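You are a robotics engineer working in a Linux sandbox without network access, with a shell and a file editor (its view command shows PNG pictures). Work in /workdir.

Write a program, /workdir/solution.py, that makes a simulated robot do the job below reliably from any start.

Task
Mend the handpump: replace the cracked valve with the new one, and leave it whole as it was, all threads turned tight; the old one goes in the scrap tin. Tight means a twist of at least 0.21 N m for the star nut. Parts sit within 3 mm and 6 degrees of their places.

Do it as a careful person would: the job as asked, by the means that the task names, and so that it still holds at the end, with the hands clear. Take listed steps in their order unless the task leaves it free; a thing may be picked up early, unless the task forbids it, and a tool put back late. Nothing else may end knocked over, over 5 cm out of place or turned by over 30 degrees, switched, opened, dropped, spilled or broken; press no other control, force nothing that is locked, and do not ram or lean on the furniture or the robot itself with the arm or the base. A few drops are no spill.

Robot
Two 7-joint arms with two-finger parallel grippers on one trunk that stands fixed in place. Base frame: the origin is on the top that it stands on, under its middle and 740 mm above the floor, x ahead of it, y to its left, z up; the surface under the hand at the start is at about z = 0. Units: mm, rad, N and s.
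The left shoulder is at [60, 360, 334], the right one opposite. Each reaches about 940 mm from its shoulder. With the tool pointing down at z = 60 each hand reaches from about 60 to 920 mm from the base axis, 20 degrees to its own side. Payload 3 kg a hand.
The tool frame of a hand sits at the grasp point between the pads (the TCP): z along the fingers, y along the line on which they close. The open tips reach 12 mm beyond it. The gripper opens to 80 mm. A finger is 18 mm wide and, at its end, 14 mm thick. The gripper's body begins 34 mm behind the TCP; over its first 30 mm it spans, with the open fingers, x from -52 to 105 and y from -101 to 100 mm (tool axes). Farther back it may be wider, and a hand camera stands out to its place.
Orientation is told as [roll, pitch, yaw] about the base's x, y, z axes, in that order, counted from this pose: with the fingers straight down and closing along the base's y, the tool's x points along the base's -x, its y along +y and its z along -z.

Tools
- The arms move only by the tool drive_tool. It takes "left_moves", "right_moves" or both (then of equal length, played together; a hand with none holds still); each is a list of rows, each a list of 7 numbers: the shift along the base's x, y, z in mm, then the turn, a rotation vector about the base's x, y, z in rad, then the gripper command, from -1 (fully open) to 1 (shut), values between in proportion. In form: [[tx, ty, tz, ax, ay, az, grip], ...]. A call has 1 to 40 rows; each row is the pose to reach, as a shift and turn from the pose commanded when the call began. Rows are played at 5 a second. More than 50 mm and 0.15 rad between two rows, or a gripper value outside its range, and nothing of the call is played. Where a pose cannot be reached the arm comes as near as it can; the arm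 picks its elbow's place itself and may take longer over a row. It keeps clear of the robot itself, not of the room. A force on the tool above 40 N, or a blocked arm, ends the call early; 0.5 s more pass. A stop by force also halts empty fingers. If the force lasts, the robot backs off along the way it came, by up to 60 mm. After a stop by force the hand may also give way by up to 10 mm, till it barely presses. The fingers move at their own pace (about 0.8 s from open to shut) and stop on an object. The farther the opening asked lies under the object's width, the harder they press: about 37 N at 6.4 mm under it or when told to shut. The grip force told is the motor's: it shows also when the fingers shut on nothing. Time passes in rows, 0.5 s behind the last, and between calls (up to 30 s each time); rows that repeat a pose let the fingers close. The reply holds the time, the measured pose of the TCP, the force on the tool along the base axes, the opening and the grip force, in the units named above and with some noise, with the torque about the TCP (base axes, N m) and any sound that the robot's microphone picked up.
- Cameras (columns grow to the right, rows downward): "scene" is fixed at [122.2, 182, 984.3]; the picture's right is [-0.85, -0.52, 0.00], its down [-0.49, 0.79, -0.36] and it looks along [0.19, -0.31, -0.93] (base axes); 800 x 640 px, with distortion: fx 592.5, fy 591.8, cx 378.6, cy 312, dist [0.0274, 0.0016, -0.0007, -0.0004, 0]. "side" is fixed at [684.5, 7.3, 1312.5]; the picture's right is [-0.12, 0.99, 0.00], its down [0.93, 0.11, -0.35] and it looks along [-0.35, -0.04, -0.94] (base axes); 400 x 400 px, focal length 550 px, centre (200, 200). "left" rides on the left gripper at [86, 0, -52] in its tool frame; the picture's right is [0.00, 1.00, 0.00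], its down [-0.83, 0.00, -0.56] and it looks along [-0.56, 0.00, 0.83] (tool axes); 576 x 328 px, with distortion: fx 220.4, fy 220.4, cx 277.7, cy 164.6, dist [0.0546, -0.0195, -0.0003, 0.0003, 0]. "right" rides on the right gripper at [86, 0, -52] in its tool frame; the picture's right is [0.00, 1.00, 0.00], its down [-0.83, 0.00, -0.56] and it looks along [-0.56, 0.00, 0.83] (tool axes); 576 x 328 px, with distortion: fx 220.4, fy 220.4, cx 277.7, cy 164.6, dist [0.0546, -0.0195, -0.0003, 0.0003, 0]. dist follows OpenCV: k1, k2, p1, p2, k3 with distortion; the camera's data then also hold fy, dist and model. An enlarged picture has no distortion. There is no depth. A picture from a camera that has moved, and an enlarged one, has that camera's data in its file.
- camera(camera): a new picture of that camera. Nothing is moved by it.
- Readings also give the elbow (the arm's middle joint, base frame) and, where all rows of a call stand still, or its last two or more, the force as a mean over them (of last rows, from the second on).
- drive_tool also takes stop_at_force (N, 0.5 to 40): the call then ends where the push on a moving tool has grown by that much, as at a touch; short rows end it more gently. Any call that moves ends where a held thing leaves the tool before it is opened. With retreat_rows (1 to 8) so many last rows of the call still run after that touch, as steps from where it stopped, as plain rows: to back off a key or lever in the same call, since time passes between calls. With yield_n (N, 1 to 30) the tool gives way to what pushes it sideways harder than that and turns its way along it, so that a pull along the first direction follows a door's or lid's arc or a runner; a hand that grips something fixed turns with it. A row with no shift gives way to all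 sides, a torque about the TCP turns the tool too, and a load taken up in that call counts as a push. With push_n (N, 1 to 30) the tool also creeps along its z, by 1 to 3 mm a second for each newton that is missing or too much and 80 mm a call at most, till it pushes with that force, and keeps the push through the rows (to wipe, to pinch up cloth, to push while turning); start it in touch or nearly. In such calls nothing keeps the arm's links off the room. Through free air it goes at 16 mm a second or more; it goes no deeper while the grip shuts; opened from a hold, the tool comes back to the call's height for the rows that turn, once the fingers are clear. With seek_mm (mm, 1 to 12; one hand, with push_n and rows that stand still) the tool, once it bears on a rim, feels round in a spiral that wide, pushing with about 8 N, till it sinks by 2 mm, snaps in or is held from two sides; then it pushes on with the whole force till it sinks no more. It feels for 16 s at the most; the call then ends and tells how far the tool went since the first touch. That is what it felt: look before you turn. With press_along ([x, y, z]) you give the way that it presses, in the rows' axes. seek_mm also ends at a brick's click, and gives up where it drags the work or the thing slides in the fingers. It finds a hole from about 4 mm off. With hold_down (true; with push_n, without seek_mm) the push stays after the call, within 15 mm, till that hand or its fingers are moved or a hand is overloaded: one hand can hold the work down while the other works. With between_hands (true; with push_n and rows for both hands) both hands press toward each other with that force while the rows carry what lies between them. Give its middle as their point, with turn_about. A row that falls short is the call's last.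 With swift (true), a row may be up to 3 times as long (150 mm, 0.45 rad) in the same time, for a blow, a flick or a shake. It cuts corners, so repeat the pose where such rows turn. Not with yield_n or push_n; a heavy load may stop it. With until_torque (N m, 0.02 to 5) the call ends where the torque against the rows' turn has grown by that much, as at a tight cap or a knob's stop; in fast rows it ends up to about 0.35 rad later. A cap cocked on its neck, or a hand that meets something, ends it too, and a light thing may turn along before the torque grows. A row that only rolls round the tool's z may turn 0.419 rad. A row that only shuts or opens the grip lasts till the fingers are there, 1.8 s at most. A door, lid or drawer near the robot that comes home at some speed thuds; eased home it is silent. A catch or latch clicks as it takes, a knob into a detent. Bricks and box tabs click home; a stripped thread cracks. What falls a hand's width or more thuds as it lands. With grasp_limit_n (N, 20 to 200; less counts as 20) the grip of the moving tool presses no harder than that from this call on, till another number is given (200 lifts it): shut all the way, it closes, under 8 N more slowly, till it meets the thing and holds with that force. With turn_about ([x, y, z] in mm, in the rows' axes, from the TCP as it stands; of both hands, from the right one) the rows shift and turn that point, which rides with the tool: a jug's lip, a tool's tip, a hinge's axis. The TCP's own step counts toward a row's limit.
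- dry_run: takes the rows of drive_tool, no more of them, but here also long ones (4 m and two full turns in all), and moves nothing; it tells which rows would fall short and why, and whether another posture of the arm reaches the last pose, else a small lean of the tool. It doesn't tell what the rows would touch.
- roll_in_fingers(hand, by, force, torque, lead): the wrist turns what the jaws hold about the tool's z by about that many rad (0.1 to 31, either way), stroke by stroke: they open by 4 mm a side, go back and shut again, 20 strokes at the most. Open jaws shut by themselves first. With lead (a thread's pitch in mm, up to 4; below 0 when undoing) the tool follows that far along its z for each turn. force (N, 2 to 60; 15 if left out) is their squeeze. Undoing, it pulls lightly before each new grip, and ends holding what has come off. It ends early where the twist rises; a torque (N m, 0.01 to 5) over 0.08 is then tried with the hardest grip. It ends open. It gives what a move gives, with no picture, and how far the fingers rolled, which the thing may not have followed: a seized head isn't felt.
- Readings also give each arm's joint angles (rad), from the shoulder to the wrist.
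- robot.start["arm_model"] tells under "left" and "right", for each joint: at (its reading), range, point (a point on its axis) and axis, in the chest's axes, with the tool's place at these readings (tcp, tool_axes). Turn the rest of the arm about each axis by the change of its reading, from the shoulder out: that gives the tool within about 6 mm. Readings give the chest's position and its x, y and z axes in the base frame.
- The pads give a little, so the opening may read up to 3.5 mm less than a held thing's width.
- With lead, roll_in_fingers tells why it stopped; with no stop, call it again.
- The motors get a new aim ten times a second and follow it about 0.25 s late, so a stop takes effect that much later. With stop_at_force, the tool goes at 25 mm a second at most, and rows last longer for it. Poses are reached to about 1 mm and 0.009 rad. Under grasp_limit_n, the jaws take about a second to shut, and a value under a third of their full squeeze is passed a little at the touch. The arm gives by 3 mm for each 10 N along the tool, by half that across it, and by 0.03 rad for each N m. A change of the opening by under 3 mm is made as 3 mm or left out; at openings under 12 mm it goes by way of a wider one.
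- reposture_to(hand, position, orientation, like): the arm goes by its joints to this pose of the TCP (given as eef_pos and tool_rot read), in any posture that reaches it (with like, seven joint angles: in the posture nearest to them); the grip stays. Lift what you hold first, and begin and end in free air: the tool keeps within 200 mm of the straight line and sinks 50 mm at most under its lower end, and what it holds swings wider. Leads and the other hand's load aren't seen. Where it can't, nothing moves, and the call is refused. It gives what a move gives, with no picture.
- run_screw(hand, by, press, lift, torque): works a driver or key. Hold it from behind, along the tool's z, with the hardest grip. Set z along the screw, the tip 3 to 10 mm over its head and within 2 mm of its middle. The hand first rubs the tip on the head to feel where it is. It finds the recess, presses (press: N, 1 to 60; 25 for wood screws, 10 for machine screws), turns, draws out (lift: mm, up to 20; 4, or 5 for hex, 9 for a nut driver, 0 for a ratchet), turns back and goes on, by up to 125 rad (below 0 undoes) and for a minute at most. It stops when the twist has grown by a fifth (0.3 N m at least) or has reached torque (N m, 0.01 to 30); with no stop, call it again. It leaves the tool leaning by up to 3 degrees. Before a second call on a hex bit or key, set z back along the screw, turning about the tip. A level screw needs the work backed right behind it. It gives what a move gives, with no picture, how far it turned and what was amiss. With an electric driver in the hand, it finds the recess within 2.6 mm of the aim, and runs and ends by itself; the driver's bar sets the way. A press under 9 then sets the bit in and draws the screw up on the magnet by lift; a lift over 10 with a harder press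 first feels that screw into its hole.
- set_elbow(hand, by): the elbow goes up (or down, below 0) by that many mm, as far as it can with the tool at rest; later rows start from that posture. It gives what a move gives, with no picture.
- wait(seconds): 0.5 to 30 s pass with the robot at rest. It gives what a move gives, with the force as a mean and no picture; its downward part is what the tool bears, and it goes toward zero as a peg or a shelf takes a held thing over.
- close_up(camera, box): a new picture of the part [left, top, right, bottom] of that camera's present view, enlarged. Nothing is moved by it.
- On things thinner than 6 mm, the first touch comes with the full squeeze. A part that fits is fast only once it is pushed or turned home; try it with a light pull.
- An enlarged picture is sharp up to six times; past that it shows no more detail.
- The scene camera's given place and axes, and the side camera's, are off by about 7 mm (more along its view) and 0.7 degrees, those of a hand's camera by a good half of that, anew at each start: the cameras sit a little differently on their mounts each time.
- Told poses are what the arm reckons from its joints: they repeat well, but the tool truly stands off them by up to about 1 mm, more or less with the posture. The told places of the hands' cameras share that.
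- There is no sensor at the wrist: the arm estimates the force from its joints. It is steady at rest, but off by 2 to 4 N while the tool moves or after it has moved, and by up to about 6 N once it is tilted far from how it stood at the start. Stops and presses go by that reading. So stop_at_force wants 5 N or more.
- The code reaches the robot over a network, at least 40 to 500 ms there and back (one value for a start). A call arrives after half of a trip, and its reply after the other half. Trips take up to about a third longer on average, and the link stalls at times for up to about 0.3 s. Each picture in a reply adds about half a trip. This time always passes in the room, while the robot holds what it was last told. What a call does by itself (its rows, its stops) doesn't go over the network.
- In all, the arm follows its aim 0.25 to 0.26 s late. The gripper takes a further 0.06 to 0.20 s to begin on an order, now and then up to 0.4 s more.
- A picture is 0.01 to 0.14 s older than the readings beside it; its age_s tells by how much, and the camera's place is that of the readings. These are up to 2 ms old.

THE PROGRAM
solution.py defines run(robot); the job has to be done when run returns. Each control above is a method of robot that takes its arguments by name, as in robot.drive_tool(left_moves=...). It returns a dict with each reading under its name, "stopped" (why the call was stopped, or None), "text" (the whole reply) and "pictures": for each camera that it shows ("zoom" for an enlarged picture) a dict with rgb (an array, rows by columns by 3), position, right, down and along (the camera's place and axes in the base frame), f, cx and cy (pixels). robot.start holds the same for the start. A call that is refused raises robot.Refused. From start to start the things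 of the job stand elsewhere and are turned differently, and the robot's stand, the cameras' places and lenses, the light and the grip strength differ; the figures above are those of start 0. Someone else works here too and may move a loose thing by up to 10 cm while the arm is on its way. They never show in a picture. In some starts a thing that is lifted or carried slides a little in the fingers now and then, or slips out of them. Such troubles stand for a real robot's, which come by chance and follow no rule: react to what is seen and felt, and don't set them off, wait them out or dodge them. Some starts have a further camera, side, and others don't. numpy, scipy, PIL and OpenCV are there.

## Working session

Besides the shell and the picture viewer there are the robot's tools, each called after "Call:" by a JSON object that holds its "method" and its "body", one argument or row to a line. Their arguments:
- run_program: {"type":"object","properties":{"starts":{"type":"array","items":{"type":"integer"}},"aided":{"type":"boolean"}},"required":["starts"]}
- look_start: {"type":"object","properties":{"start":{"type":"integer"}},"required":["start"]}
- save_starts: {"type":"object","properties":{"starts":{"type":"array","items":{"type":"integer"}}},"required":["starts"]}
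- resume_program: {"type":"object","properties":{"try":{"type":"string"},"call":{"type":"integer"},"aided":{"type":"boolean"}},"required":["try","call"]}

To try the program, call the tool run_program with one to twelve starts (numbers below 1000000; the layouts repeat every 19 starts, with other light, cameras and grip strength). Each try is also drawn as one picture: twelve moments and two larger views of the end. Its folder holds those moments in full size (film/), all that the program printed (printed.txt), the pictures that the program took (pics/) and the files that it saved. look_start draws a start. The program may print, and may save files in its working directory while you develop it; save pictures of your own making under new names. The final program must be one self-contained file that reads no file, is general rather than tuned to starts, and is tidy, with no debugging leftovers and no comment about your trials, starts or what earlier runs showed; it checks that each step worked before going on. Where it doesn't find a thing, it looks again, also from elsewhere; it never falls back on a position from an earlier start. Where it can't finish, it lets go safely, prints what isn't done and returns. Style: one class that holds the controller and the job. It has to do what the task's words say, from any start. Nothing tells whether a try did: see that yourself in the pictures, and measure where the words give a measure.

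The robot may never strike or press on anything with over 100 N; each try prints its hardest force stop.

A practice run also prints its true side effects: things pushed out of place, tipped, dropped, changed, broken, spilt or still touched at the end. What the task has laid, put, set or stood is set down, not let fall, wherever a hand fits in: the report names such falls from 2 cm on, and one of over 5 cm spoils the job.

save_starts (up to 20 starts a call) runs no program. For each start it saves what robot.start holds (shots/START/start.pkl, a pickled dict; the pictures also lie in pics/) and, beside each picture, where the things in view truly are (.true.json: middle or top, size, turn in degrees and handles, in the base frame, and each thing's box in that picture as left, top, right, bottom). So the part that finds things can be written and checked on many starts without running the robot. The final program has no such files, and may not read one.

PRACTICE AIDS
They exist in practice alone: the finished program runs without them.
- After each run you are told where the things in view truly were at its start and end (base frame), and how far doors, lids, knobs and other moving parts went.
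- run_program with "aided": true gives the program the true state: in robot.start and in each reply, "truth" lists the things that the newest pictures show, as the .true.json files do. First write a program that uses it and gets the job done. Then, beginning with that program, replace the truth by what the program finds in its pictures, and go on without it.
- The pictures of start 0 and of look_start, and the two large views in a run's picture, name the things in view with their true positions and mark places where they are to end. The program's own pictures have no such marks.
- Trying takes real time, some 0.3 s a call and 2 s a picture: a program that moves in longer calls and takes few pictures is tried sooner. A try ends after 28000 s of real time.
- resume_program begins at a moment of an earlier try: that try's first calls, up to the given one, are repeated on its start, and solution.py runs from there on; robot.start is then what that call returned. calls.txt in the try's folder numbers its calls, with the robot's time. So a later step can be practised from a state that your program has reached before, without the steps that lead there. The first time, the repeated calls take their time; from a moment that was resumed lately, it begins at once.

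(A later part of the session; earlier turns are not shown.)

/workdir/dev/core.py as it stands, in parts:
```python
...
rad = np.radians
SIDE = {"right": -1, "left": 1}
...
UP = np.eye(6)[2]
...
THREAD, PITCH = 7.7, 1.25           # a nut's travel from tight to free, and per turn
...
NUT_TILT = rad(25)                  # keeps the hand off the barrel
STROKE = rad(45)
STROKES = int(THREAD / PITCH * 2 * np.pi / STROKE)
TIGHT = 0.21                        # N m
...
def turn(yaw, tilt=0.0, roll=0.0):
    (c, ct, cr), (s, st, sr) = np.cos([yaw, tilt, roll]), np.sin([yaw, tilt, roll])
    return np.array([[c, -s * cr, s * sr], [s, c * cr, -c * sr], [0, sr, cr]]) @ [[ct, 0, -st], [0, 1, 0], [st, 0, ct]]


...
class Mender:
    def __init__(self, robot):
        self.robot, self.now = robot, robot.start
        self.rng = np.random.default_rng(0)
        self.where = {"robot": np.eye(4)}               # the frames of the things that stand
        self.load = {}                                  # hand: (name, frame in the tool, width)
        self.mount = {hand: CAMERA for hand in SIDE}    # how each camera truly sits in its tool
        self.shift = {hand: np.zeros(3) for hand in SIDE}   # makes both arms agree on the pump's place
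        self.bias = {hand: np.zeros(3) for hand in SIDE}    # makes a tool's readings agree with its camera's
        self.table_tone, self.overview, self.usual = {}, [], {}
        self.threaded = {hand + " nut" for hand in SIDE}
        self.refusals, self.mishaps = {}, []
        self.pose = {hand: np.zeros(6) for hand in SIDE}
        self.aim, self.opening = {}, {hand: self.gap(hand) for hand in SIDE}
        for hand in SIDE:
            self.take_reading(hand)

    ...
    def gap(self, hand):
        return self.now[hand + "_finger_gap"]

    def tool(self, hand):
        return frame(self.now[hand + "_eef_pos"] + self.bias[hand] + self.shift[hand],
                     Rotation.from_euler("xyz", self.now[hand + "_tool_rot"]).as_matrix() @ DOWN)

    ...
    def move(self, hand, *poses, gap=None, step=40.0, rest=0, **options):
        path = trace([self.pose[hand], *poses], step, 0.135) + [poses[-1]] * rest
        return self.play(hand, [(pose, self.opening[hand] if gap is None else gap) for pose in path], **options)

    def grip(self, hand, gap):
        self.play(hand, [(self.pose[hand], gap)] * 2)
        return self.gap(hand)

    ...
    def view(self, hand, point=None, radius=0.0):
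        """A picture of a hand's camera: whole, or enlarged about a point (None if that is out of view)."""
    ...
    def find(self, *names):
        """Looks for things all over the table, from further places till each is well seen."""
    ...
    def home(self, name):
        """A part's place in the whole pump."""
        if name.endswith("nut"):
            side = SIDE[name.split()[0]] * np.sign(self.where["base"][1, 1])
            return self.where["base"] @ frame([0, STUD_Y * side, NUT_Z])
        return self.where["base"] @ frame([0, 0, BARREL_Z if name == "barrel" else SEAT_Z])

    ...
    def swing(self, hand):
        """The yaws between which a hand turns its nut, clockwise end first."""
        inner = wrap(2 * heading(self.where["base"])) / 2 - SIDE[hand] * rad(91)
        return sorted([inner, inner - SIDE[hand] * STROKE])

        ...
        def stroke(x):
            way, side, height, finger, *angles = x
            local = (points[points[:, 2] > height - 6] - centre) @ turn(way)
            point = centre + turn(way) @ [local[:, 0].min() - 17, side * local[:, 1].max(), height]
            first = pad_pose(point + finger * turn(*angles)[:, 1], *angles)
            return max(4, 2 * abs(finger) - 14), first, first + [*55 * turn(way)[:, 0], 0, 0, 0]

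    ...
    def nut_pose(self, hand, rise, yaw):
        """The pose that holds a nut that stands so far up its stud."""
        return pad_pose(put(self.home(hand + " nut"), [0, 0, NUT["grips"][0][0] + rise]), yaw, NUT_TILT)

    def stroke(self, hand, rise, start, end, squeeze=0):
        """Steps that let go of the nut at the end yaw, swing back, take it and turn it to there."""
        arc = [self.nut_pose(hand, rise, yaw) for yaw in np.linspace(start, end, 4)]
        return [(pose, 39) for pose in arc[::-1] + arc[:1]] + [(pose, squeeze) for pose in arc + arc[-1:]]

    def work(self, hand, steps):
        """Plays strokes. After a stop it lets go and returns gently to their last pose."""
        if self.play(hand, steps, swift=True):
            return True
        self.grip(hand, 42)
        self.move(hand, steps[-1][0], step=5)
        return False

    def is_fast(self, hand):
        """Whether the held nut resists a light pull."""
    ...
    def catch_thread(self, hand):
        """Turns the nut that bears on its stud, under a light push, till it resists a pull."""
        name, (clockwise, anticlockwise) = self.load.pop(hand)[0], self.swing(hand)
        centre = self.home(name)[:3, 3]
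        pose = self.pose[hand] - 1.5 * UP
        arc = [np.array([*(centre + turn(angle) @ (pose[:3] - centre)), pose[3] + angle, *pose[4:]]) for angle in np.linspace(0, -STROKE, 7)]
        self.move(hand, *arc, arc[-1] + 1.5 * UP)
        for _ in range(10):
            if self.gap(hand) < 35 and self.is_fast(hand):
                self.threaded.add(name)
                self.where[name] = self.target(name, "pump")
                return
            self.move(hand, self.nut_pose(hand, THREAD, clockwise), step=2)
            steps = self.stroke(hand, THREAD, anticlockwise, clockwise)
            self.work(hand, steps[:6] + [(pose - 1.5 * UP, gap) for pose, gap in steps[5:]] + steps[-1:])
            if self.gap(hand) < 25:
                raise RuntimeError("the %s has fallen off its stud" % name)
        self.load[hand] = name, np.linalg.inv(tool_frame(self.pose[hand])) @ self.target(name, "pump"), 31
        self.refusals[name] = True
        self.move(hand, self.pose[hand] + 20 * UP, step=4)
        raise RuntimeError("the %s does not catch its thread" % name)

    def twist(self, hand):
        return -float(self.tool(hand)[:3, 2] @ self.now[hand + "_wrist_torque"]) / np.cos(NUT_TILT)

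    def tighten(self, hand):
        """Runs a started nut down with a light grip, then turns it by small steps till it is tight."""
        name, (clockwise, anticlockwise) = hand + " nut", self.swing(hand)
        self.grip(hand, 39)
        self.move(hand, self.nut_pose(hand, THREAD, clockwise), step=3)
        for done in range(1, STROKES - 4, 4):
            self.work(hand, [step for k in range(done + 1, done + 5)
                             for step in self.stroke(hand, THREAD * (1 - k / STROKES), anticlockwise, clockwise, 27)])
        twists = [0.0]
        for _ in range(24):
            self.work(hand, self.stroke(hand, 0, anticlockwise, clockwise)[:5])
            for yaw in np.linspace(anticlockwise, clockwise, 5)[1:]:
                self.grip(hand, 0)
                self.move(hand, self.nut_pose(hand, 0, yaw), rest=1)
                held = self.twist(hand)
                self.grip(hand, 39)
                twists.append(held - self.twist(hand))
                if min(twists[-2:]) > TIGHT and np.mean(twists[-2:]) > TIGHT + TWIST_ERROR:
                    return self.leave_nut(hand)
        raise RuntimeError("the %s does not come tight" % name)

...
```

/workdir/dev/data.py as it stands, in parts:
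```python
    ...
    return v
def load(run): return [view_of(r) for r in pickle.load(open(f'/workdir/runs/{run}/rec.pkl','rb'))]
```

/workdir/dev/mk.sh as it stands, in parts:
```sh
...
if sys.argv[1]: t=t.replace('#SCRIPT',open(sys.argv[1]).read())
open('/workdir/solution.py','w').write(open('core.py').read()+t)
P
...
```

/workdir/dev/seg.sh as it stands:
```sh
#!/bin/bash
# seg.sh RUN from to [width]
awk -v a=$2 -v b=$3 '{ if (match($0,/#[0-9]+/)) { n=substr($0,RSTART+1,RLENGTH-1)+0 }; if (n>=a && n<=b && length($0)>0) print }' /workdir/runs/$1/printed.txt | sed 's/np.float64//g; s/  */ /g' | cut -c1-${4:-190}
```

View /workdir/runs/032_start2014/film.png

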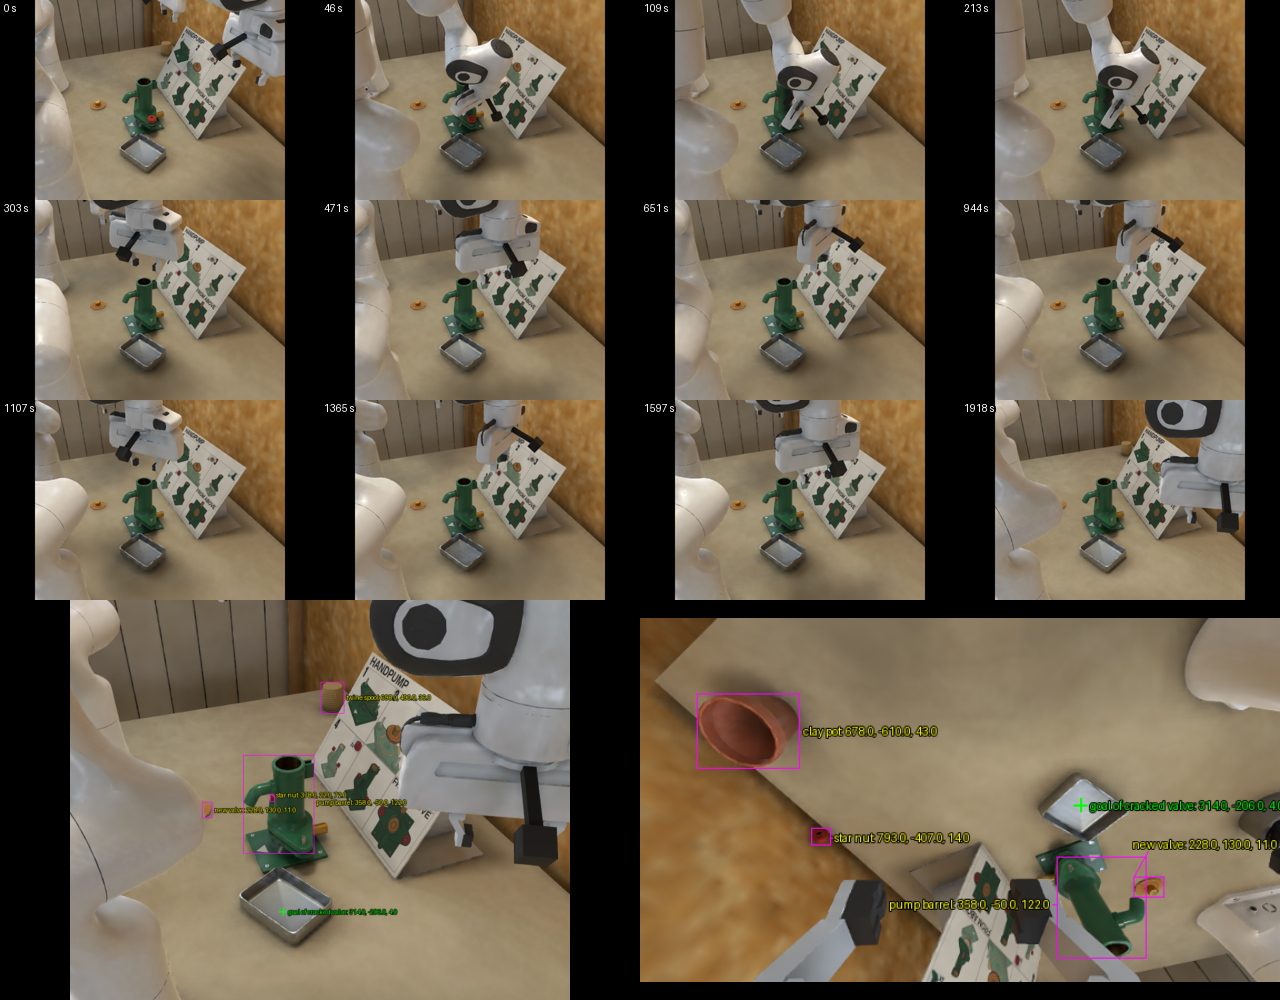

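```bash
cd /workdir; dev/seg.sh 032_start2020 452 492 700 | grep -v -E "rough|cpu|dry:"; dev/seg.sh 032_start2020 492 608 1500 | grep -v -E "rough|cpu|dry:" | head -3;  echo; dev/seg.sh 032_start2020 608 830 170 | grep -v -E "rough|cpu|dry:| exact " | cut -c1-170 | head -90
```

```text
-0.13 -0.13 | -0.10 -0.10 | -0.07 -0.05 | 0.10 -0.09 | -0.11 -0.10 | -0.04 -0.08 | -0.28 -0.16 | #490 t1077 right stop: stopped in row 2 (right hand): the force on the tool passed its limit at 46 | F [7.9, 16.0, -28.7] | []
-0.30 -0.16 | -0.16 -0.10 | -0.14 -0.11 | -0.10 -0.16 | 0.25 -0.08 | 0.01 -0.04 | 0.05 -0.16 | -0.16 -0.16 | -0.03 -0.13 | -0.03 -0.19 | 0.52 -0.04 | -0.09 -0.07 | 0.04 -0.19 | 0.17 -0.17 | -0.02 -0.20 | 0.07 0.05 | -0.07 -0.12 | 0.20 0.00 | 0.05 -0.27 | -0.10 -0.15 | 0.11 0.03 | 0.35 -0.02 | -0.05 -0.11 | 0.17 -0.01 | 0.16 0.01 | 0.17 -0.23 | -0.13 -0.23 | #578 t1200 right stop: stopped in row 3 (right hand): the force on the tool passed its limit at 46 | F [5.8, -1.4, -1.6] | []
0.35 -0.05 | #580 t1204 right stop: stopped in row 2 (right hand): the force on the tool passed its limit at 48 | F [10.3, 15.4, -31.5] | []
0.33 0.00 | 0.27 -0.14 | -0.04 -0.10 | 0.53 #592 t1220 right stop: stopped in row 1 (right hand): the force on the tool passed its limit at 47 | F [1.1, -0.7, -0.9] | []

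#609 t1242 travel right [ 440. -500. 345.] [60. 0. 0.] via [[278.0, -73.0, 121.0]]
#611 t1248 travel left [441. 420. 117.] [-105. 25. 0.] via [[440.0, 501.0, 344.0]]
#614 t1251 confirm left nut False [427.9, 372.7, 0.0] h0.0 s0.0 [0.08, 0.09, 0.09] err [149.9, 444.7, -64.0] true yaw -61.0 tilt 0
#619 t1253 PUSH left nut [297.4, -95.3, 0.0] h-174.4 s0.0
#620 t1253 travel left [440. 500. 345.] [-60. 0. 0.] via [[441.0, 420.0, 117.0]]
Trouble: no hand could take the left nut where it lay.
#626 t1289 travel left [ 306. -143. 117.] [-80. -25. 0.] via [[439.0, 501.0, 345.0], [360.0, -36.0, 230.0]]
#629 t1303 confirm left nut True [298.0, -94.5, 0.0] h85.3 s0.0 [0.79, 0.78, 0.73, 0.74, 0.68, 0.71, 0.79, 0.73, 0.74, 0.81, 0.8, 0.78] err [-1.0, 1.5, 0.0] true yaw -9.0
#632 t1309 confirm left nut True [298.2, -94.6, 0.0] h0.0 s0.0 [0.73, 0.73, 0.8, 0.8, 0.78, 0.8, 0.79, 0.8, 0.8, 0.72, 0.78, 0.84, 0.8, 0.74, 0.64] err [-0.8, 1.4, 0.0] t
#632 t1309 PUSH left nut [298.2, -94.6, 0.0] h0.0 s0.0
#633 t1309 travel left [440. 500. 345.] [-60. 0. 0.] via [[301.0, -113.0, 61.0], [360.0, -113.0, 202.0]]
Trouble: no hand could take the left nut where it lay.
#638 t1344 PUSH left nut [297.3, -95.3, 0.0] h111.6 s0.0
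Trouble: no hand could take the left nut where it lay.
#642 t1344 PUSH left nut [297.1, -94.4, -0.0] h97.5 s0.0
Trouble: no hand could take the left nut where it lay.
#646 t1344 PUSH left nut [297.4, -95.6, 0.0] h92.2 s0.0
Trouble: no hand could take the left nut where it lay.
#651 t1344 travel left [ 305. -143. 117.] [-81. -25. 0.] via [[440.0, 500.0, 345.0], [360.0, -36.0, 230.0]]
#654 t1457 confirm left nut True [298.0, -94.4, 0.0] h83.7 s0.0 [0.8, 0.79, 0.72, 0.78, 0.76, 0.73, 0.69, 0.7, 0.75, 0.79, 0.75, 0.79] err [-1.0, 1.6, 0.0] true yaw -9.0 
#657 t1463 confirm left nut True [298.2, -94.5, 0.0] h0.0 s0.0 [0.75, 0.75, 0.8, 0.8, 0.77, 0.8, 0.79, 0.73, 0.79, 0.72, 0.8, 0.84, 0.8, 0.75, 0.64] err [-0.8, 1.5, 0.0] 
#657 t1463 PUSH left nut [298.2, -94.5, 0.0] h0.0 s0.0
#658 t1463 travel left [440. 500. 345.] [-60. 0. 0.] via [[301.0, -113.0, 62.0], [360.0, -113.0, 202.0]]
Trouble: no hand could take the left nut where it lay.
#663 t1499 PUSH left nut [297.4, -95.7, 0.0] h168.2 s0.0
Trouble: no hand could take the left nut where it lay.
#667 t1499 PUSH left nut [297.1, -93.9, -0.0] h5.2 s0.0
Trouble: no hand could take the left nut where it lay.
#672 t1499 travel left [ 305. -144. 117.] [-81. -25. 0.] via [[440.0, 500.0, 345.0], [360.0, -37.0, 230.0]]
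#675 t1578 confirm left nut True [298.2, -94.2, 0.0] h98.8 s0.0 [0.78, 0.79, 0.68, 0.74, 0.73, 0.68, 0.68, 0.79, 0.72, 0.83, 0.83, 0.79] err [-0.8, 1.8, 0.0] true yaw -9.
#678 t1583 confirm left nut True [298.3, -94.5, 0.0] h0.0 s0.0 [0.72, 0.72, 0.8, 0.8, 0.74, 0.81, 0.83, 0.82, 0.81, 0.75, 0.8, 0.84, 0.78, 0.73, 0.63] err [-0.7, 1.5, 0.0
#678 t1583 PUSH left nut [298.3, -94.5, 0.0] h0.0 s0.0
#679 t1583 travel left [440. 500. 345.] [-60. 0. 0.] via [[301.0, -113.0, 61.0], [360.0, -113.0, 202.0]]
Trouble: no hand could take the left nut where it lay.
#685 t1619 travel left [ 304. -144. 117.] [-82. -25. 0.] via [[440.0, 501.0, 345.0], [360.0, -37.0, 230.0]]
#688 t1632 confirm left nut True [298.2, -94.4, 0.0] h23.2 s0.0 [0.79, 0.79, 0.74, 0.75, 0.77, 0.74, 0.73, 0.71, 0.7, 0.82, 0.82, 0.79] err [-0.8, 1.6, 0.0] true yaw -9.0
#691 t1637 confirm left nut True [298.3, -94.4, 0.0] h0.0 s0.0 [0.78, 0.78, 0.8, 0.71, 0.8, 0.8, 0.81, 0.81, 0.79, 0.71, 0.79, 0.84, 0.79, 0.79, 0.68] err [-0.7, 1.6, 0.0
 #694 t1647 left stop: stopped in row 8 (left hand): the force on the tool passed its limit at 40 | F [0.4, -1.0, -1.2] | []
Trouble: the left nut does not lift.
#703 t1655 travel left [440. 500. 345.] [-60. 0. 0.] via [[306.0, -146.0, 153.0], [359.0, 113.0, 345.0]]
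#708 t1673 travel right [ 301. -142. 124.] [71. 15. 2.] via [[441.0, -499.0, 345.0]]
#711 t1679 confirm left nut True [307.1, -112.1, 15.4] h-137.6 s178.5 [0.83, 0.84, 0.85] 
#714 t1683 confirm left nut True [307.0, -112.8, 16.2] h-136.0 s178.8 [0.84, 0.84] 
#718 t1690 load left nut [306.3, -113.1, 60.2] h-136.3 s177.7 moved [0.1 0.2 0.4] [0.75, 0.76, 0.89, 0.86] err [-0.9, -0.3, 0.2] true yaw 26.0 tilt 180
#719 t1690 DROP left nut right [347. 153. 152.] to [367. 285. 48.]
Trouble: dropped.
#730 t1709 travel right [ 440. -500. 345.] [60. 0. 0.] via [[340.0, 255.0, 217.0]]
#733 t1735 travel left [337. 166. 113.] [-82. 30. 1.] via [[439.0, 500.0, 345.0]]
#736 t1740 confirm left nut True [346.1, 106.9, 15.4] h-178.5 s179.5 [0.88, 0.88, 0.85] err [0.0, -0.1, -0.6] true yaw 45.0 tilt 180
#738 t1742 confirm left nut False [346.1, 106.9, 15.4] h-178.5 s179.5 [0.52, 0.51, 0.52, 0.51, 0.42, 0.51, 0.52, 0.41, 0.43, 0.52, 0.88, 0.14, 0.18] err [0.0, -0.1, -0.6]
#744 t1746 travel right [ 380. -300. 345.] [90. 0. 0.] via [[439.0, -500.0, 345.0]]
#746 t1754 travel left [380. 300. 345.] [-90. 0. 0.] via [[337.0, 164.0, 112.0]]
#754 t1757 travel right [ 440. -500. 345.] [60. 0. 0.] via [[380.0, -301.0, 346.0]]
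#757 t1798 travel left [431. 215. 113.] [-114. 30. -1.] via [[380.0, 300.0, 346.0]]
#760 t1802 confirm left nut True [406.2, 162.0, 16.1] h-164.3 s179.4 [0.86, 0.85, 0.87] 
#762 t1804 confirm left nut True [406.3, 161.7, 16.0] h180.0 s180.0 [0.89, 0.89, 0.96, 0.62, 0.88] 
#766 t1811 load left nut [406.6, 161.2, 60.7] h179.9 s179.6 moved [ 0. -0.4 0.2] [0.96, 0.97, 0.98, 0.94] err [-0.5, 1.2, 0.7] true yaw 45.0 tilt 180
#767 t1811 travel left [505. 293. 44.] [-120. -54. 0.] via [[408.0, 164.0, 62.0]]
#770 t1818 load left nut [505.7, 293.9, 40.4] h152.5 s96.3 moved [-0.1 0. -0.3] [0.97, 0.97, 0.96, 0.85] err [-1.3, 0.8, -0.4] true yaw -14.0 tilt 96
 #773 t1823 left stop: stopped in row 7 (left hand): touch; the c | F [-0.2, -0.8, 0.0] | []
#773 t1823 touch_down high -0.2 [-0.2, -0.8, 0.0]
#778 t1831 confirm left nut True [504.7, 292.7, 15.7] h148.9 s88.7 [0.93, 0.92, 0.97] err [-1.2, 0.6, -0.2] true yaw -30.0 tilt 90
#780 t1831 travel left [533. 341. 123.] [-121. 22. -0.] via [[468.0, 226.0, 101.0]]
#784 t1867 confirm left nut True [505.5, 293.2, 16.3] h151.0 s90.8 [0.93, 0.93, 0.93] err [-0.6, 1.2, 0.2] true yaw -30.0 tilt 90
#786 t1869 confirm left nut True [505.7, 293.3, 16.4] h151.0 s90.8 [0.89, 0.88, 0.86] err [-0.4, 1.2, 0.3] true yaw -30.0 tilt 90
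#790 t1876 load left nut [505.3, 293.6, 59.8] h150.1 s90.9 moved [ 0. -0.1 -0.5] [0.82, 0.82, 0.84, 0.84] err [0.3, 2.5, 0.6] true yaw -30.0 tilt 90
#791 t1876 travel left [509. 299. 44.] [-120. -34. 0.] via [[512.0, 306.0, 65.0]]
#793 t1880 load left nut [507.6, 296.1, 30.5] h133.1 s34.5 moved [-0. 0.1 0.3] [0.8, 0.78, 0.81, 0.81] err [-1.1, 1.0, 1.1] true yaw -101.0 tilt 34
 #796 t1885 left stop: stopped in row 6 (left hand): touch; the c | F [-0.7, 0.0, 1.2] | []
#796 t1885 touch_down high 0.6 [-0.7, 0.0, 1.2]
#801 t1893 confirm left nut True [504.8, 289.0, 0.0] h0.0 s0.0 [0.17, 0.78, 0.76, 0.77, 0.76, 0.75, 0.76, 0.77, 0.77, 0.76, 0.73, 0.77, 0.74, 0.73, 0.69] err [-1.2, 1.0, 
#802 t1893 travel left [505. 338. 117.] [-90. 25. 0.] via [[483.0, 252.0, 99.0]]
#805 t1901 confirm left nut True [505.1, 289.0, 0.0] h0.0 s0.0 [0.9, 0.9, 0.9] err [-0.9, 1.0, 0.0] true yaw -107.0 tilt 0
#807 t1903 confirm left nut True [505.1, 289.0, 0.0] h0.0 s0.0 [0.91, 0.91, 0.92, 0.91, 0.36] err [-0.9, 1.0, 0.0] true yaw -107.0 tilt 0
#811 t1910 load left nut [505.5, 288.9, 43.6] h0.0 s0.2 moved [ 0.2 -0. -0.9] [0.97, 0.97, 0.97, 0.96] err [-0.6, 1.0, -0.4] true yaw -107.0 tilt 0
#812 t1910 travel left [277. 76. 116.] [-91. 25. 0.] via [[505.0, 291.0, 61.0]]
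#814 t1914 load left nut [276.7, 73.2, 97.3] h-0.8 s0.1 moved [-0. -0. -0.] [0.98, 0.96, 0.98, 0.96] err [-0.3, 0.2, 0.3] true yaw -107.0 tilt 0
 #817 t1920 left stop: stopped in row 6 (left hand): touch; the c | F [-2.7, -0.4, 1.1] | []
#817 t1920 touch_down high 0.0 [-2.7, -0.4, 1.1]
fast Stopped: starting the left nut: the left nut could not be put in its place
#821 t1924 travel left [440. 500. 345.] [-60. 0. 0.] via [[279.0, 74.0, 122.0]]
 #822 t1925 left stop: stopped in row 2 (left hand): touch; the c | F [-2.8, -0.3, 1.5] | []
 #823 t1926 left stop: stopped in row 1 (left hand): touch; the c | F [-3.0, -0.3, 1.3] | []
FAILED Traceback (most recent call last):
 File "solution.py", line 1751, in run
 script(job)
 ~~~~~~^^^^^
 File "solution.py", line 1743, in script
 job.loosen(hand)
 ~~~~~~~~~~^^^^^^
```

View /workdir/runs/032_start2020/film.png

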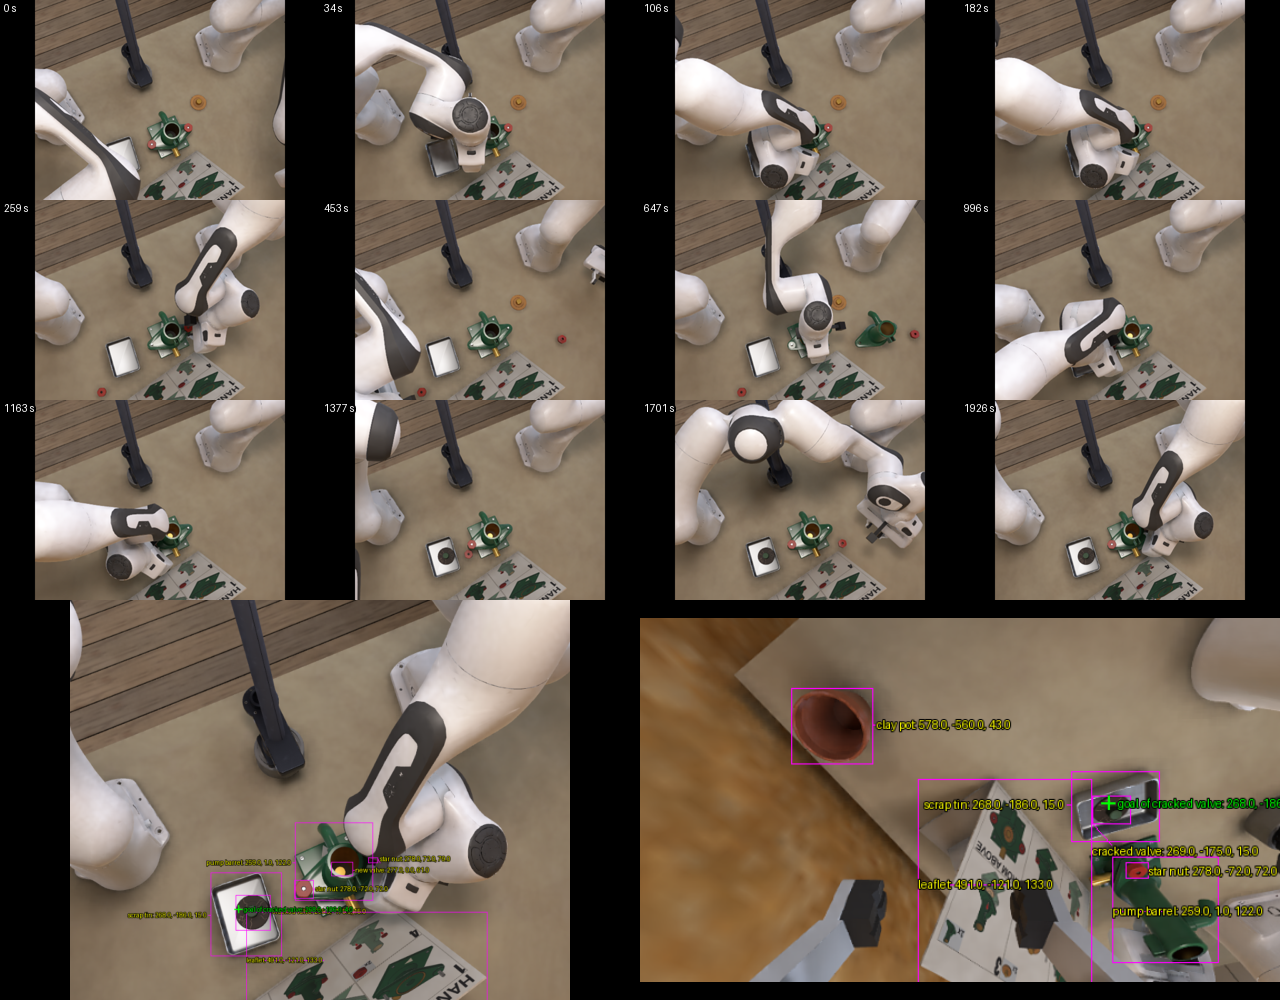

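```bash
cd /workdir; python - <<'E'
import glob,re,collections
n=collections.Counter()
for d in sorted(glob.glob('runs/0[23]*')):
    if d[5:8]<'021': continue
    try: L=open(d+'/printed.txt').read().split('\n')
    except: continue
    last='';ev=[];prev=''
    for l in L:
        if 'Done:' in l: last=l[l.find('Done:')+6:][:28]; n[d[5:8]]+='tightening' in l
        m=re.search(r'#(\d+) t\d+ (\w+) stop: .*limit at (\d+)',l)
        if m: ev.append('%s N #%s after[%s]'%(m.group(3),m.group(1),last))
    if ev: print(d[5:],'; '.join(ev)[:330])
print(n)
E
dev/seg.sh 032_start2015 532 548 260; dev/seg.sh 032_start2009 1000 1022 400;  grep -n "" runs/032_start2015/calls.txt | sed -n 538,546p | cut -c1-250
```

```text
023_start10 42 N #390 after[barrel back. (42 calls)]
023_start15 40 N #363 after[barrel back. (66 calls)]
024_start1996 55 N #397 after[tightening the right nut.]; 46 N #399 after[tightening the right nut.]
024_start2000 54 N #377 after[tightening the right nut.]
025_start2007 40 N #826 after[putting the barrel back. (23]; 94 N #830 after[putting the barrel back. (23]; 40 N #1045 after[starting the right nut. (163]
029_start2002 4 N #209 after[laying the left nut aside. (]
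029_start2009 5 N #394 after[undoing the left nut. (65 ca]; 49 N #466 after[undoing the left nut. (65 ca]; 40 N #492 after[undoing the left nut. (65 ca]
029_start2019 57 N #579 after[tightening the right nut. (6]; 53 N #590 after[tightening the right nut. (6]; 50 N #620 after[tightening the right nut. (6]; 47 N #629 after[tightening the right nut. (6]; 56 N #631 after[tightening the right nut. (6]; 56 N #633 after[tightening the right nut. (6]; 49 N #636 after[tightening the right nut. (6]; 4
029_start2020 27 N #800 after[tightening the right nut. (6]; 40 N #803 after[tightening the right nut. (6]; 53 N #807 after[tightening the right nut. (6]; 40 N #810 after[tightening the right nut. (6]; 55 N #814 after[tightening the right nut. (6]; 42 N #817 after[tightening the right nut. (6]; 48 N #821 after[tightening the right nut. (6]; 5
032_start2009 47 N #1020 after[starting the left nut. (55 c]; 44 N #1094 after[tightening the left nut. (65]; 49 N #1095 after[tightening the left nut. (65]
032_start2015 69 N #542 after[putting the barrel back. (59]; 46 N #543 after[putting the barrel back. (59]
032_start2017 47 N #664 after[tightening the right nut. (6]
032_start2020 46 N #490 after[starting the right nut. (79 ]; 46 N #578 after[starting the right nut. (79 ]; 48 N #580 after[starting the right nut. (79 ]; 47 N #592 after[starting the right nut. (79 ]; 46 N #593 after[starting the right nut. (79 ]; 44 N #604 after[starting the right nut. (79 ]; 40 N #694 after[tightening the right nut. (1]
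Counter({'024': 24, '031': 24, '029': 18, '032': 16, '023': 7, '025': 4, '021': 0})
#534 t1273 load right nut [472.1, 391.6, 44.3] h3.3 s0.2 moved [0.4 0.5 0. ] [0.93, 0.97, 0.91, 0.79] err [0.1, 0.7, 0.3] true yaw 52.0 tilt 1
#535 t1273 travel right [280. -24. 115.] [136. 25. 0.] via [[470.0, 390.0, 61.0], [470.0, 390.0, 240.0], [280.0, -24.0, 240.0]]
#537 t1282 load right nut [277.1, -22.0, 97.1] h106.1 s0.2 moved [ 0.1 0.5 -0.1] [0.93, 0.96, 0.9, 0.82] err [-1.9, 0.9, -0.9] true yaw 154.0 tilt 1
 #540 t1287 right stop: stopped in row 3 (right hand): touch; the | F [2.0, -0.4, 2.3] | []
#540 t1287 touch_down high 6.1 [2.0, -0.4, 2.3]
 #541 t1291 right stop: stopped in row 2 (right hand): it sank and bears again, or is held from two | F [0.8, 0.7, 1.4] | []
#541 t1291 feel_in high -0.5 [-0.9 1.1] time: 1290.9
left_eef_pos: [439.8, 500.2, 345.1]
left_tool_rot: [0.005, -0.002, -1.044]
left_wrist_force: [0.6, -1.8, -2.0]
left_mean force: [0.61, -1.69, -1.91]
left_wrist_torque: [0.06, 0.04, -0.05]
left_finger_gap: 44.7
left_finger_force: 0.1
left_joint angles: [0.351, -0.564, -0.635, 2.484, -0.3
 #542 t1293 right stop: stopped in row 8 (right hand): the force on the tool passed its limit at 69 | F [6.4, 19.1, -33.4] | []
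 #543 t1298 right stop: stopped in row 1 (right hand): the force on the tool passed its limit at 46 | F [-5.9, -2.0, 6.4] | []
FREE fast Done: starting the right nut. (44 calls)
0.03 0.00 | 0.00 0.04 | 0.13 0.15 | 0.08 0.02 | 0.10 0.11 | 0.05 0.06 | 0.03 0.17 | 0.19 0.08 | 0.48 0.01 | 0.40 0.00 | Done: tightening the right nut. (49 calls)
-0.18 -0.21 | -0.10 -0.20 | 0.06 -0.07 | 0.05 -0.13 | #1020 t1604 left stop: stopped in row 2 (left hand): the force on the tool passed its limit at 47 | F [8.1, 0.7, -6.2] | []
-0.22 -0.19 | -0.12 -0.17 | -0.08 -0.06 | 0.01 -0.11 | -0.03 -0.12 | -0.06 -0.08 | 0.05 0.05 | 0.07 -0.14 | 0.11 -0.18 | 0.34 -0.14 | 0.38 -0.15 | Done: tightening the left nut. (65 calls)
538:538 1283.7 s drive_tool
539:539 1285.7 s drive_tool
540:540 1287.0 s drive_tool
541:541 1290.9 s drive_tool
542:542 1293.0 s drive_tool
543:543 1298.1 s drive_tool
544:544 1299.3 s drive_tool
545:545 1304.4 s drive_tool
546:546 1305.7 s drive_tool
```

```bash
cd /workdir/dev; cat > rs.py <<'E'
# rs.py RUN CALL script.py : practice build that goes on from a recorded moment
import sys,pickle,base64
run,call,script=sys.argv[1],int(sys.argv[2]),sys.argv[3]
d=pickle.load(open(f'/workdir/runs/{run}/rec.pkl','rb'))
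c=[c for c in d['cases'] if c['call']<=call][-1]
st={k:c[k] for k in('where','load','mount','shift','pose','threaded')}; st['table_tone']=d['table']
txt='STATE = %r\n'%base64.b64encode(pickle.dumps(st)).decode()+'''
def restore(job):
    import base64
    for k, v in pickle.loads(base64.b64decode(STATE)).items():
        setattr(job, k, v)
    job.overview = [job.view(hand) for hand in SIDE]
    job.opening = {hand: 0 if job.gap(hand) < 35 else job.gap(hand) for hand in SIDE}
'''+open(script).read()
open('/workdir/solution.py','w').write(open('core.py').read()+open('tail.py').read().replace('#SCRIPT',txt))
E
cat > s_catch.py <<'E'
VARIANT = "A"
def script(job):
    restore(job)
    hand = "right"
    name, (cw, acw) = job.load.pop(hand)[0], job.swing(hand)
    centre = job.home(name)[:3, 3]
    def show(tag):
        n = job.now
        print(tag, "off", (job.tool(hand)[:3, 3] - job.nut_pose(hand, THREAD, job.pose[hand][3])[:3]).round(1), "give", (job.tool(hand)[:3, 3] - job.aim[hand][:3, 3]).round(1),
              "F", n[hand + "_wrist_force"], "gap", n[hand + "_finger_gap"], n[hand + "_finger_force"], "ang", np.degrees(job.pose[hand][3:]).round(1))
    show("start")
    pose = job.pose[hand] - 1.5 * UP
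    arc = [np.array([*(centre + turn(angle) @ (pose[:3] - centre)), pose[3] + angle, *pose[4:]]) for angle in np.linspace(0, -STROKE, 7)]
    if VARIANT == "A":
        for p in arc + [arc[-1] + 1.5 * UP]:
            ok = job.move(hand, p)
            show("arc")
            if not ok:
                break
    print(job.is_fast(hand))
    for k in range(3):
        for yaw in (cw, acw):
            job.grip(hand, 42)
            job.move(hand, job.nut_pose(hand, THREAD, yaw), step=3, rest=1)
            show("open")
            job.grip(hand, 27 if k else 0)
            show("shut")
E
python rs.py 032_start2015 541 s_catch.py && python -m py_compile ../solution.py && echo ok; head -5 ../runs/032_start2015/calls.txt
```

```text
ok
1 1.1 s drive_tool
2 1.3 s dry_run
3 4.8 s drive_tool
4 5.7 s drive_tool
5 6.0 s dry_run
```

Call:
{"method": "resume_program", "body": {
  "try": "032_start2015",
  "call": 541,
  "aided": true
}}

```text
start 2015: the program ran to its end; ended at 1333 s after 28 calls; force stops 4, the hardest at 46 N; side effects: pump nut0 is still touched; picture: runs/033_start2015/film.png
truly, at the start (base frame, mm): new valve middle [275.0, 189.0, 11.0], turned 95.0 degrees; pump barrel middle [258.0, 50.0, 122.0], turned -90.0 degrees; star nut middle [278.0, 122.0, 72.0], turned -90.0 degrees; star nut middle [278.0, -22.0, 72.0], turned -90.0 degrees; pump scrap top [251.0, -158.0, 4.0], turned -3.0 degrees; leaflet middle [542.0, -10.0, 133.0], turned -85.0 degrees; clay pot middle [578.0, -510.0, 43.0], turned -90.0 degrees; twine spool middle [598.0, 590.0, 36.0], turned -90.0 degrees; scrap tin middle [251.0, -158.0, 15.0], turned -3.0 degrees
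truly, at the end (base frame, mm): new valve middle [277.0, 50.0, 61.0], turned 105.0 degrees; pump barrel middle [259.0, 50.0, 122.0], turned -90.0 degrees; star nut middle [278.0, -22.0, 79.0], turned 119.0 degrees; star nut middle [385.0, -22.0, 8.0], turned 53.0 degrees; cracked valve middle [250.0, -157.0, 15.0], turned -93.0 degrees; pump scrap top [251.0, -158.0, 4.0], turned -3.0 degrees; scrap tin middle [251.0, -158.0, 15.0], turned -3.0 degrees; leaflet middle [542.0, -10.0, 133.0], turned -85.0 degrees; twine spool middle [598.0, 590.0, 36.0], turned -90.0 degrees
```

```bash
cd /workdir; grep -v '^$' runs/033_start2015/printed.txt | sed 's/  */ /g' | cut -c1-170; sed -n '/def nut_pose/,/def work/p' dev/core.py | head -3; grep calibrate runs/032_start2015/printed.txt | cut -c1-220
```

```text
start off [-0.6 0.5 0.1] give [0. 0. 0.] F [0.8, 0.7, 1.4] gap 29.8 37.0 ang [1.357e+02 2.510e+01 1.000e-01]
arc off [-0.6 0.5 0.1] give [0. 0. 1.5] F [-0.2, 0.2, 4.5] gap 29.8 36.6 ang [1.357e+02 2.510e+01 1.000e-01]
arc off [-0.5 0.6 0.1] give [-0. 0. 1.5] F [1.3, -0.6, 3.7] gap 29.6 36.6 ang [1.282e+02 2.510e+01 1.000e-01]
arc off [-0.5 0.6 0. ] give [-0.1 -0.1 1.4] F [1.1, 0.9, 3.7] gap 29.6 36.7 ang [1.207e+02 2.510e+01 1.000e-01]
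arc off [-0.4 0.6 0. ] give [-0.1 -0.1 1.4] F [1.7, 1.7, 4.3] gap 29.6 37.0 ang [1.132e+02 2.510e+01 1.000e-01]
arc off [-0.3 0.6 0. ] give [-0.1 -0.1 1.4] F [-8.7, -8.5, 25.3] gap 29.6 37.3 ang [1.057e+02 2.510e+01 1.000e-01]
 #8 t1298 right stop: stopped in row 1 (right hand): the force on the tool passed its limit at 46 | F [-9.2, -9.0, 24.8] | []
arc off [-0.3 0.5 0. ] give [0. 0. 0.] F [-9.2, -9.0, 24.8] gap 29.8 36.8 ang [105.7 25.3 0. ]
 #9 t1300 right stop: stopped in row 1 (right hand): the force on the tool passed its limit at 44 | F [-10.0, -17.7, 40.9] | []
 #10 t1304 right stop: stopped in row 1 (right hand): the force on the tool passed its limit at 43 | F [11.7, 8.2, -19.1] | []
fast True
 #11 t1306 right stop: stopped in row 1 (right hand): the force on the tool passed its limit at 42 | F [0.4, 0.5, 0.2] | []
open off [ 0.1 -0.2 -0.6] give [ 0.1 -0.2 -0.6] F [1.5, 0.2, 0.1] gap 42.2 0.0 ang [91.1 25. 0. ]
shut off [0.1 0. 0.7] give [0.1 0. 0.7] F [1.2, 1.0, 2.1] gap 30.4 37.2 ang [91.1 25. 0. ]
open off [ 0. -0.6 -0.3] give [ 0. -0.6 -0.3] F [1.7, 1.4, 1.0] gap 42.4 0.1 ang [136.1 25. 0. ]
shut off [ 0.2 -0.2 -0.2] give [ 0.2 -0.2 -0.2] F [3.1, 2.7, 1.4] gap 29.6 36.5 ang [136.1 25. 0. ]
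open off [ 0.3 -0.9 0.2] give [ 0.3 -0.9 0.2] F [0.3, 1.5, 0.7] gap 41.8 0.0 ang [91.1 25. 0. ]
shut off [-0. -0.7 0.2] give [-0. -0.7 0.2] F [-2.6, -2.4, 2.4] gap 30.7 17.9 ang [91.1 25. 0. ]
open off [-0.1 -0.5 0. ] give [-0.1 -0.5 0. ] F [2.7, 0.7, -0.7] gap 41.8 0.1 ang [136.1 25. 0. ]
shut off [ 0.2 -0.2 0. ] give [ 0.2 -0.2 0. ] F [3.1, 0.7, -1.0] gap 30.0 17.8 ang [136.1 25. 0. ]
open off [0.3 0. 0.2] give [0.3 0. 0.2] F [0.3, 0.9, -0.4] gap 42.0 0.1 ang [91.1 25. 0. ]
shut off [-0. 0.1 0.1] give [-0. 0.1 0.1] F [0.1, 0.7, -0.2] gap 30.9 18.0 ang [91.1 25. 0. ]
open off [ 0.6 -0.7 0.2] give [ 0.6 -0.7 0.2] F [0.8, 0.5, 0.4] gap 41.8 0.0 ang [136.1 25. 0. ]
shut off [ 0.7 -0.6 0.1] give [ 0.7 -0.6 0.1] F [2.7, -1.4, 1.3] gap 30.0 17.8 ang [136.1 25. 0. ]
#28 t1333 end
    def nut_pose(self, hand, rise, yaw):
        """The pose that holds a nut that stands so far up its stud."""
        return pad_pose(put(self.home(hand + " nut"), [0, 0, NUT["grips"][0][0] + rise]), yaw, NUT_TILT)
#8 t10 calibrate right [-0.7 -2.7  1.8] [0.01 0.13 0.29] shift [0. 0. 0.]
#8 t10 calibrate left [-1.2  2.1 -5.5] [-0.   -0.07 -0.24] shift [0. 0. 0.]
#30 t44 calibrate right [-1.6 -2.7  1.7] [0.02 0.59 0.23] shift [0. 0. 0.] [277.6, 50.0, 0.0] h0.0 s0.0 err [-0.9, -0.0, -0.4] true yaw -90.0 tilt 0
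#35 t49 calibrate right [-1.8 -2.6  1.4] [0.13 0.69 0.2 ] shift [ 0.  0. -0.] [277.2, 49.5, 0.4] h0.1 s0.0 err [-1.3, -0.6, -0.1] true yaw -90.0 tilt 0
#41 t55 calibrate right [-1.8 -2.5  1.5] [0.15 0.7  0.2 ] shift [-0.  -0.  -0.4] [277.1, 49.4, 0.0] h0.1 s0.0 err [-1.4, -0.6, -0.4] true yaw -90.0 tilt 0
#132 t296 calibrate left [-1.4  2.1 -5.6] [ 0.   -0.03 -0.36] shift [0. 0. 0.] [278.7, 50.8, -1.2] h-0.0 s0.0 err [0.2, 0.9, -1.7] true yaw -90.0 tilt 0
#137 t301 calibrate left [-1.4  2.1 -5.7] [ 0.06 -0.06 -0.38] shift [-1.7 -1.4  1.2] [276.7, 49.6, -0.0] h0.0 s0.0 err [-1.8, -0.4, -0.5] true yaw -90.0 tilt 0
#143 t307 calibrate left [-1.3  2.1 -5.7] [ 0.06 -0.08 -0.36] shift [-1.4 -1.6  1.2] [277.0, 49.5, -0.1] h0.0 s0.0 err [-1.5, -0.5, -0.6] true yaw -90.0 tilt 0
```

```bash
cd /workdir/dev; python - <<'E'
s=open('s_catch.py').read()
s=s.replace('    pose = job.pose[hand] - 1.5 * UP\n','    job.grip(hand, 27)\n    show("light")\n    pose = job.pose[hand] - 1.5 * UP\n')
s=s[:s.index('    for k in range(3):')]+'    show("after pull")\n'
open('s_catch.py','w').write(s)
E
python rs.py 032_start2015 541 s_catch.py && python -m py_compile ../solution.py && echo ok
```

```text
ok
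```

Call:
{"method": "resume_program", "body": {
  "try": "032_start2015",
  "call": 541,
  "aided": true
}}

```text
start 2015: the program ran to its end; ended at 1303 s after 13 calls; force stops 0; side effects: pump nut0 is still touched; picture: runs/034_start2015/film.png
truly, at the start (base frame, mm): new valve middle [275.0, 189.0, 11.0], turned 95.0 degrees; pump barrel middle [258.0, 50.0, 122.0], turned -90.0 degrees; star nut middle [278.0, 122.0, 72.0], turned -90.0 degrees; star nut middle [278.0, -22.0, 72.0], turned -90.0 degrees; pump scrap top [251.0, -158.0, 4.0], turned -3.0 degrees; leaflet middle [542.0, -10.0, 133.0], turned -85.0 degrees; clay pot middle [578.0, -510.0, 43.0], turned -90.0 degrees; twine spool middle [598.0, 590.0, 36.0], turned -90.0 degrees; scrap tin middle [251.0, -158.0, 15.0], turned -3.0 degrees
truly, at the end (base frame, mm): pump barrel middle [259.0, 50.0, 122.0], turned -90.0 degrees; star nut middle [278.0, -22.0, 79.0], turned 106.0 degrees; star nut middle [385.0, -22.0, 8.0], turned 53.0 degrees; cracked valve middle [250.0, -157.0, 15.0], turned -93.0 degrees; pump scrap top [251.0, -158.0, 4.0], turned -3.0 degrees; scrap tin middle [251.0, -158.0, 15.0], turned -3.0 degrees; leaflet middle [542.0, -10.0, 133.0], turned -85.0 degrees; twine spool middle [598.0, 590.0, 36.0], turned -90.0 degrees
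```

```bash
cd /workdir; grep -v '^$' runs/034_start2015/printed.txt | sed 's/  */ /g' | cut -c1-170
```

```text
start off [-0.6 0.5 0.1] give [0. 0. 0.] F [0.8, 0.7, 1.4] gap 29.8 37.0 ang [1.357e+02 2.510e+01 1.000e-01]
light off [-0.6 0.5 0.1] give [0. 0. 0.] F [0.6, 0.6, 1.0] gap 30.0 19.0 ang [1.357e+02 2.510e+01 1.000e-01]
arc off [-0.6 0.6 0.1] give [0. 0.1 1.5] F [-0.4, 0.2, 4.5] gap 30.0 19.0 ang [1.357e+02 2.510e+01 1.000e-01]
arc off [-0.5 0.6 0.1] give [-0. 0. 1.5] F [1.1, 0.7, 3.5] gap 30.0 19.4 ang [1.282e+02 2.510e+01 1.000e-01]
arc off [-0.4 0.7 0. ] give [0. 0. 1.4] F [1.1, -0.1, 4.9] gap 30.0 19.2 ang [1.207e+02 2.510e+01 1.000e-01]
arc off [-0.4 0.7 -0.2] give [-0.1 0. 1.2] F [0.4, 1.4, 3.2] gap 30.0 19.8 ang [1.132e+02 2.510e+01 1.000e-01]
arc off [-0.3 0.7 -0.3] give [-0.1 0. 1.1] F [-1.5, -1.4, 9.8] gap 30.0 19.3 ang [1.057e+02 2.510e+01 1.000e-01]
arc off [-0.1 0.4 -0.4] give [ 0. -0.4 1. ] F [-4.0, -11.2, 29.4] gap 30.2 20.3 ang [98.2 25.1 0.1]
arc off [-0. 0.1 -0.1] give [ 0. -0.6 1.3] F [0.0, -3.7, 6.5] gap 30.0 19.4 ang [90.7 25.1 0.1]
arc off [-0. 0.1 0. ] give [ 0. -0.6 -0.1] F [-1.3, -5.3, 7.5] gap 29.8 19.3 ang [90.7 25.1 0.1]
fast True
after pull off [-0. 0.1 0. ] give [ 0. -0.6 -0.1] F [0.7, -5.8, 0.8] gap 29.8 18.9 ang [90.7 25.1 0.1]
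#13 t1303 end
```

```bash
cd /workdir/dev; python - <<'E'
s=open('core.py').read()
s=s.replace('''STROKE = rad(45)
''','''LIGHT, SLACK = 27.0, 39.0           # openings that hold a nut lightly, and that let it go
STROKE = rad(45)
''')
s=s.replace('''        pose = self.pose[hand] - 1.5 * UP
        arc =''','''        self.grip(hand, LIGHT)
        pose = self.pose[hand] - 1.5 * UP
        arc =''')
s=s.replace("steps = self.stroke(hand, THREAD, anticlockwise, clockwise)\n","steps = self.stroke(hand, THREAD, anticlockwise, clockwise, LIGHT)\n")
s=s.replace('''            if self.gap(hand) < 25:
                raise RuntimeError("the %s has fallen off its stud" % name)
''','''            if self.now[hand + "_finger_force"] < 5 and self.gap(hand) < 35:
                raise RuntimeError("the %s has fallen off its stud" % name)
''')
s=s.replace("[(pose, 39) for pose in arc[::-1]","[(pose, SLACK) for pose in arc[::-1]").replace("self.grip(hand, 39)","self.grip(hand, SLACK)").replace("clockwise, 27)])","clockwise, LIGHT)])")
open('core.py','w').write(s)
E
grep -n "LIGHT\|SLACK" core.py | cut -c1-140
cat > s_catch.py <<'E'
def script(job):
    restore(job)
    hand = "right"
    job.catch_thread(hand)
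    cw, acw = job.swing(hand)
    job.grip(hand, SLACK)
    job.move(hand, job.nut_pose(hand, THREAD, cw), step=3)
    for done in range(1, STROKES - 4, 4):
        job.work(hand, [step for k in range(done + 1, done + 5) for step in job.stroke(hand, THREAD * (1 - k / STROKES), acw, cw, LIGHT)])
    for k in range(8):
        job.work(hand, job.stroke(hand, 0, acw, cw)[:5])
        for yaw in np.linspace(acw, cw, 5)[1:]:
            job.grip(hand, LIGHT)
            job.move(hand, job.nut_pose(hand, 0, yaw), rest=1)
            job.twist(hand)
            print("(%.1f %.0f)" % (job.gap(hand), job.now[hand + "_finger_force"]), end=" ")
            job.grip(hand, SLACK)
            job.twist(hand)
        print()
    job.move(hand, job.nut_pose(hand, 0, cw), gap=46, step=5, rest=2)
    print("LOOSEN", hand)
    job.twist(hand)
    job.grip(hand, 0)
    job.twist(hand)
    for a in np.cumsum([4] * 12):
        job.move(hand, job.nut_pose(hand, 0, cw + rad(a)), rest=2)
        job.twist(hand)
    job.grip(hand, 46)
    job.twist(hand)
    job.move(hand, job.nut_pose(hand, 40, cw), step=10)
    job.grip(hand, LIGHT)
    print("empty", job.gap(hand), job.now[hand + "_finger_force"])
E
python rs.py 032_start2015 541 s_catch.py && python -m py_compile ../solution.py && echo ok
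```

```text
38:LIGHT, SLACK = 27.0, 39.0           # openings that hold a nut lightly, and that let it go
1355:        return [(pose, SLACK) for pose in arc[::-1] + arc[:1]] + [(pose, squeeze) for pose in arc + arc[-1:]]
1424:        self.grip(hand, LIGHT)
1434:            steps = self.stroke(hand, THREAD, anticlockwise, clockwise, LIGHT)
1449:        self.grip(hand, SLACK)
1453:                             for step in self.stroke(hand, THREAD * (1 - k / STROKES), anticlockwise, clockwise, LIGHT)])
1461:                self.grip(hand, SLACK)
ok
```

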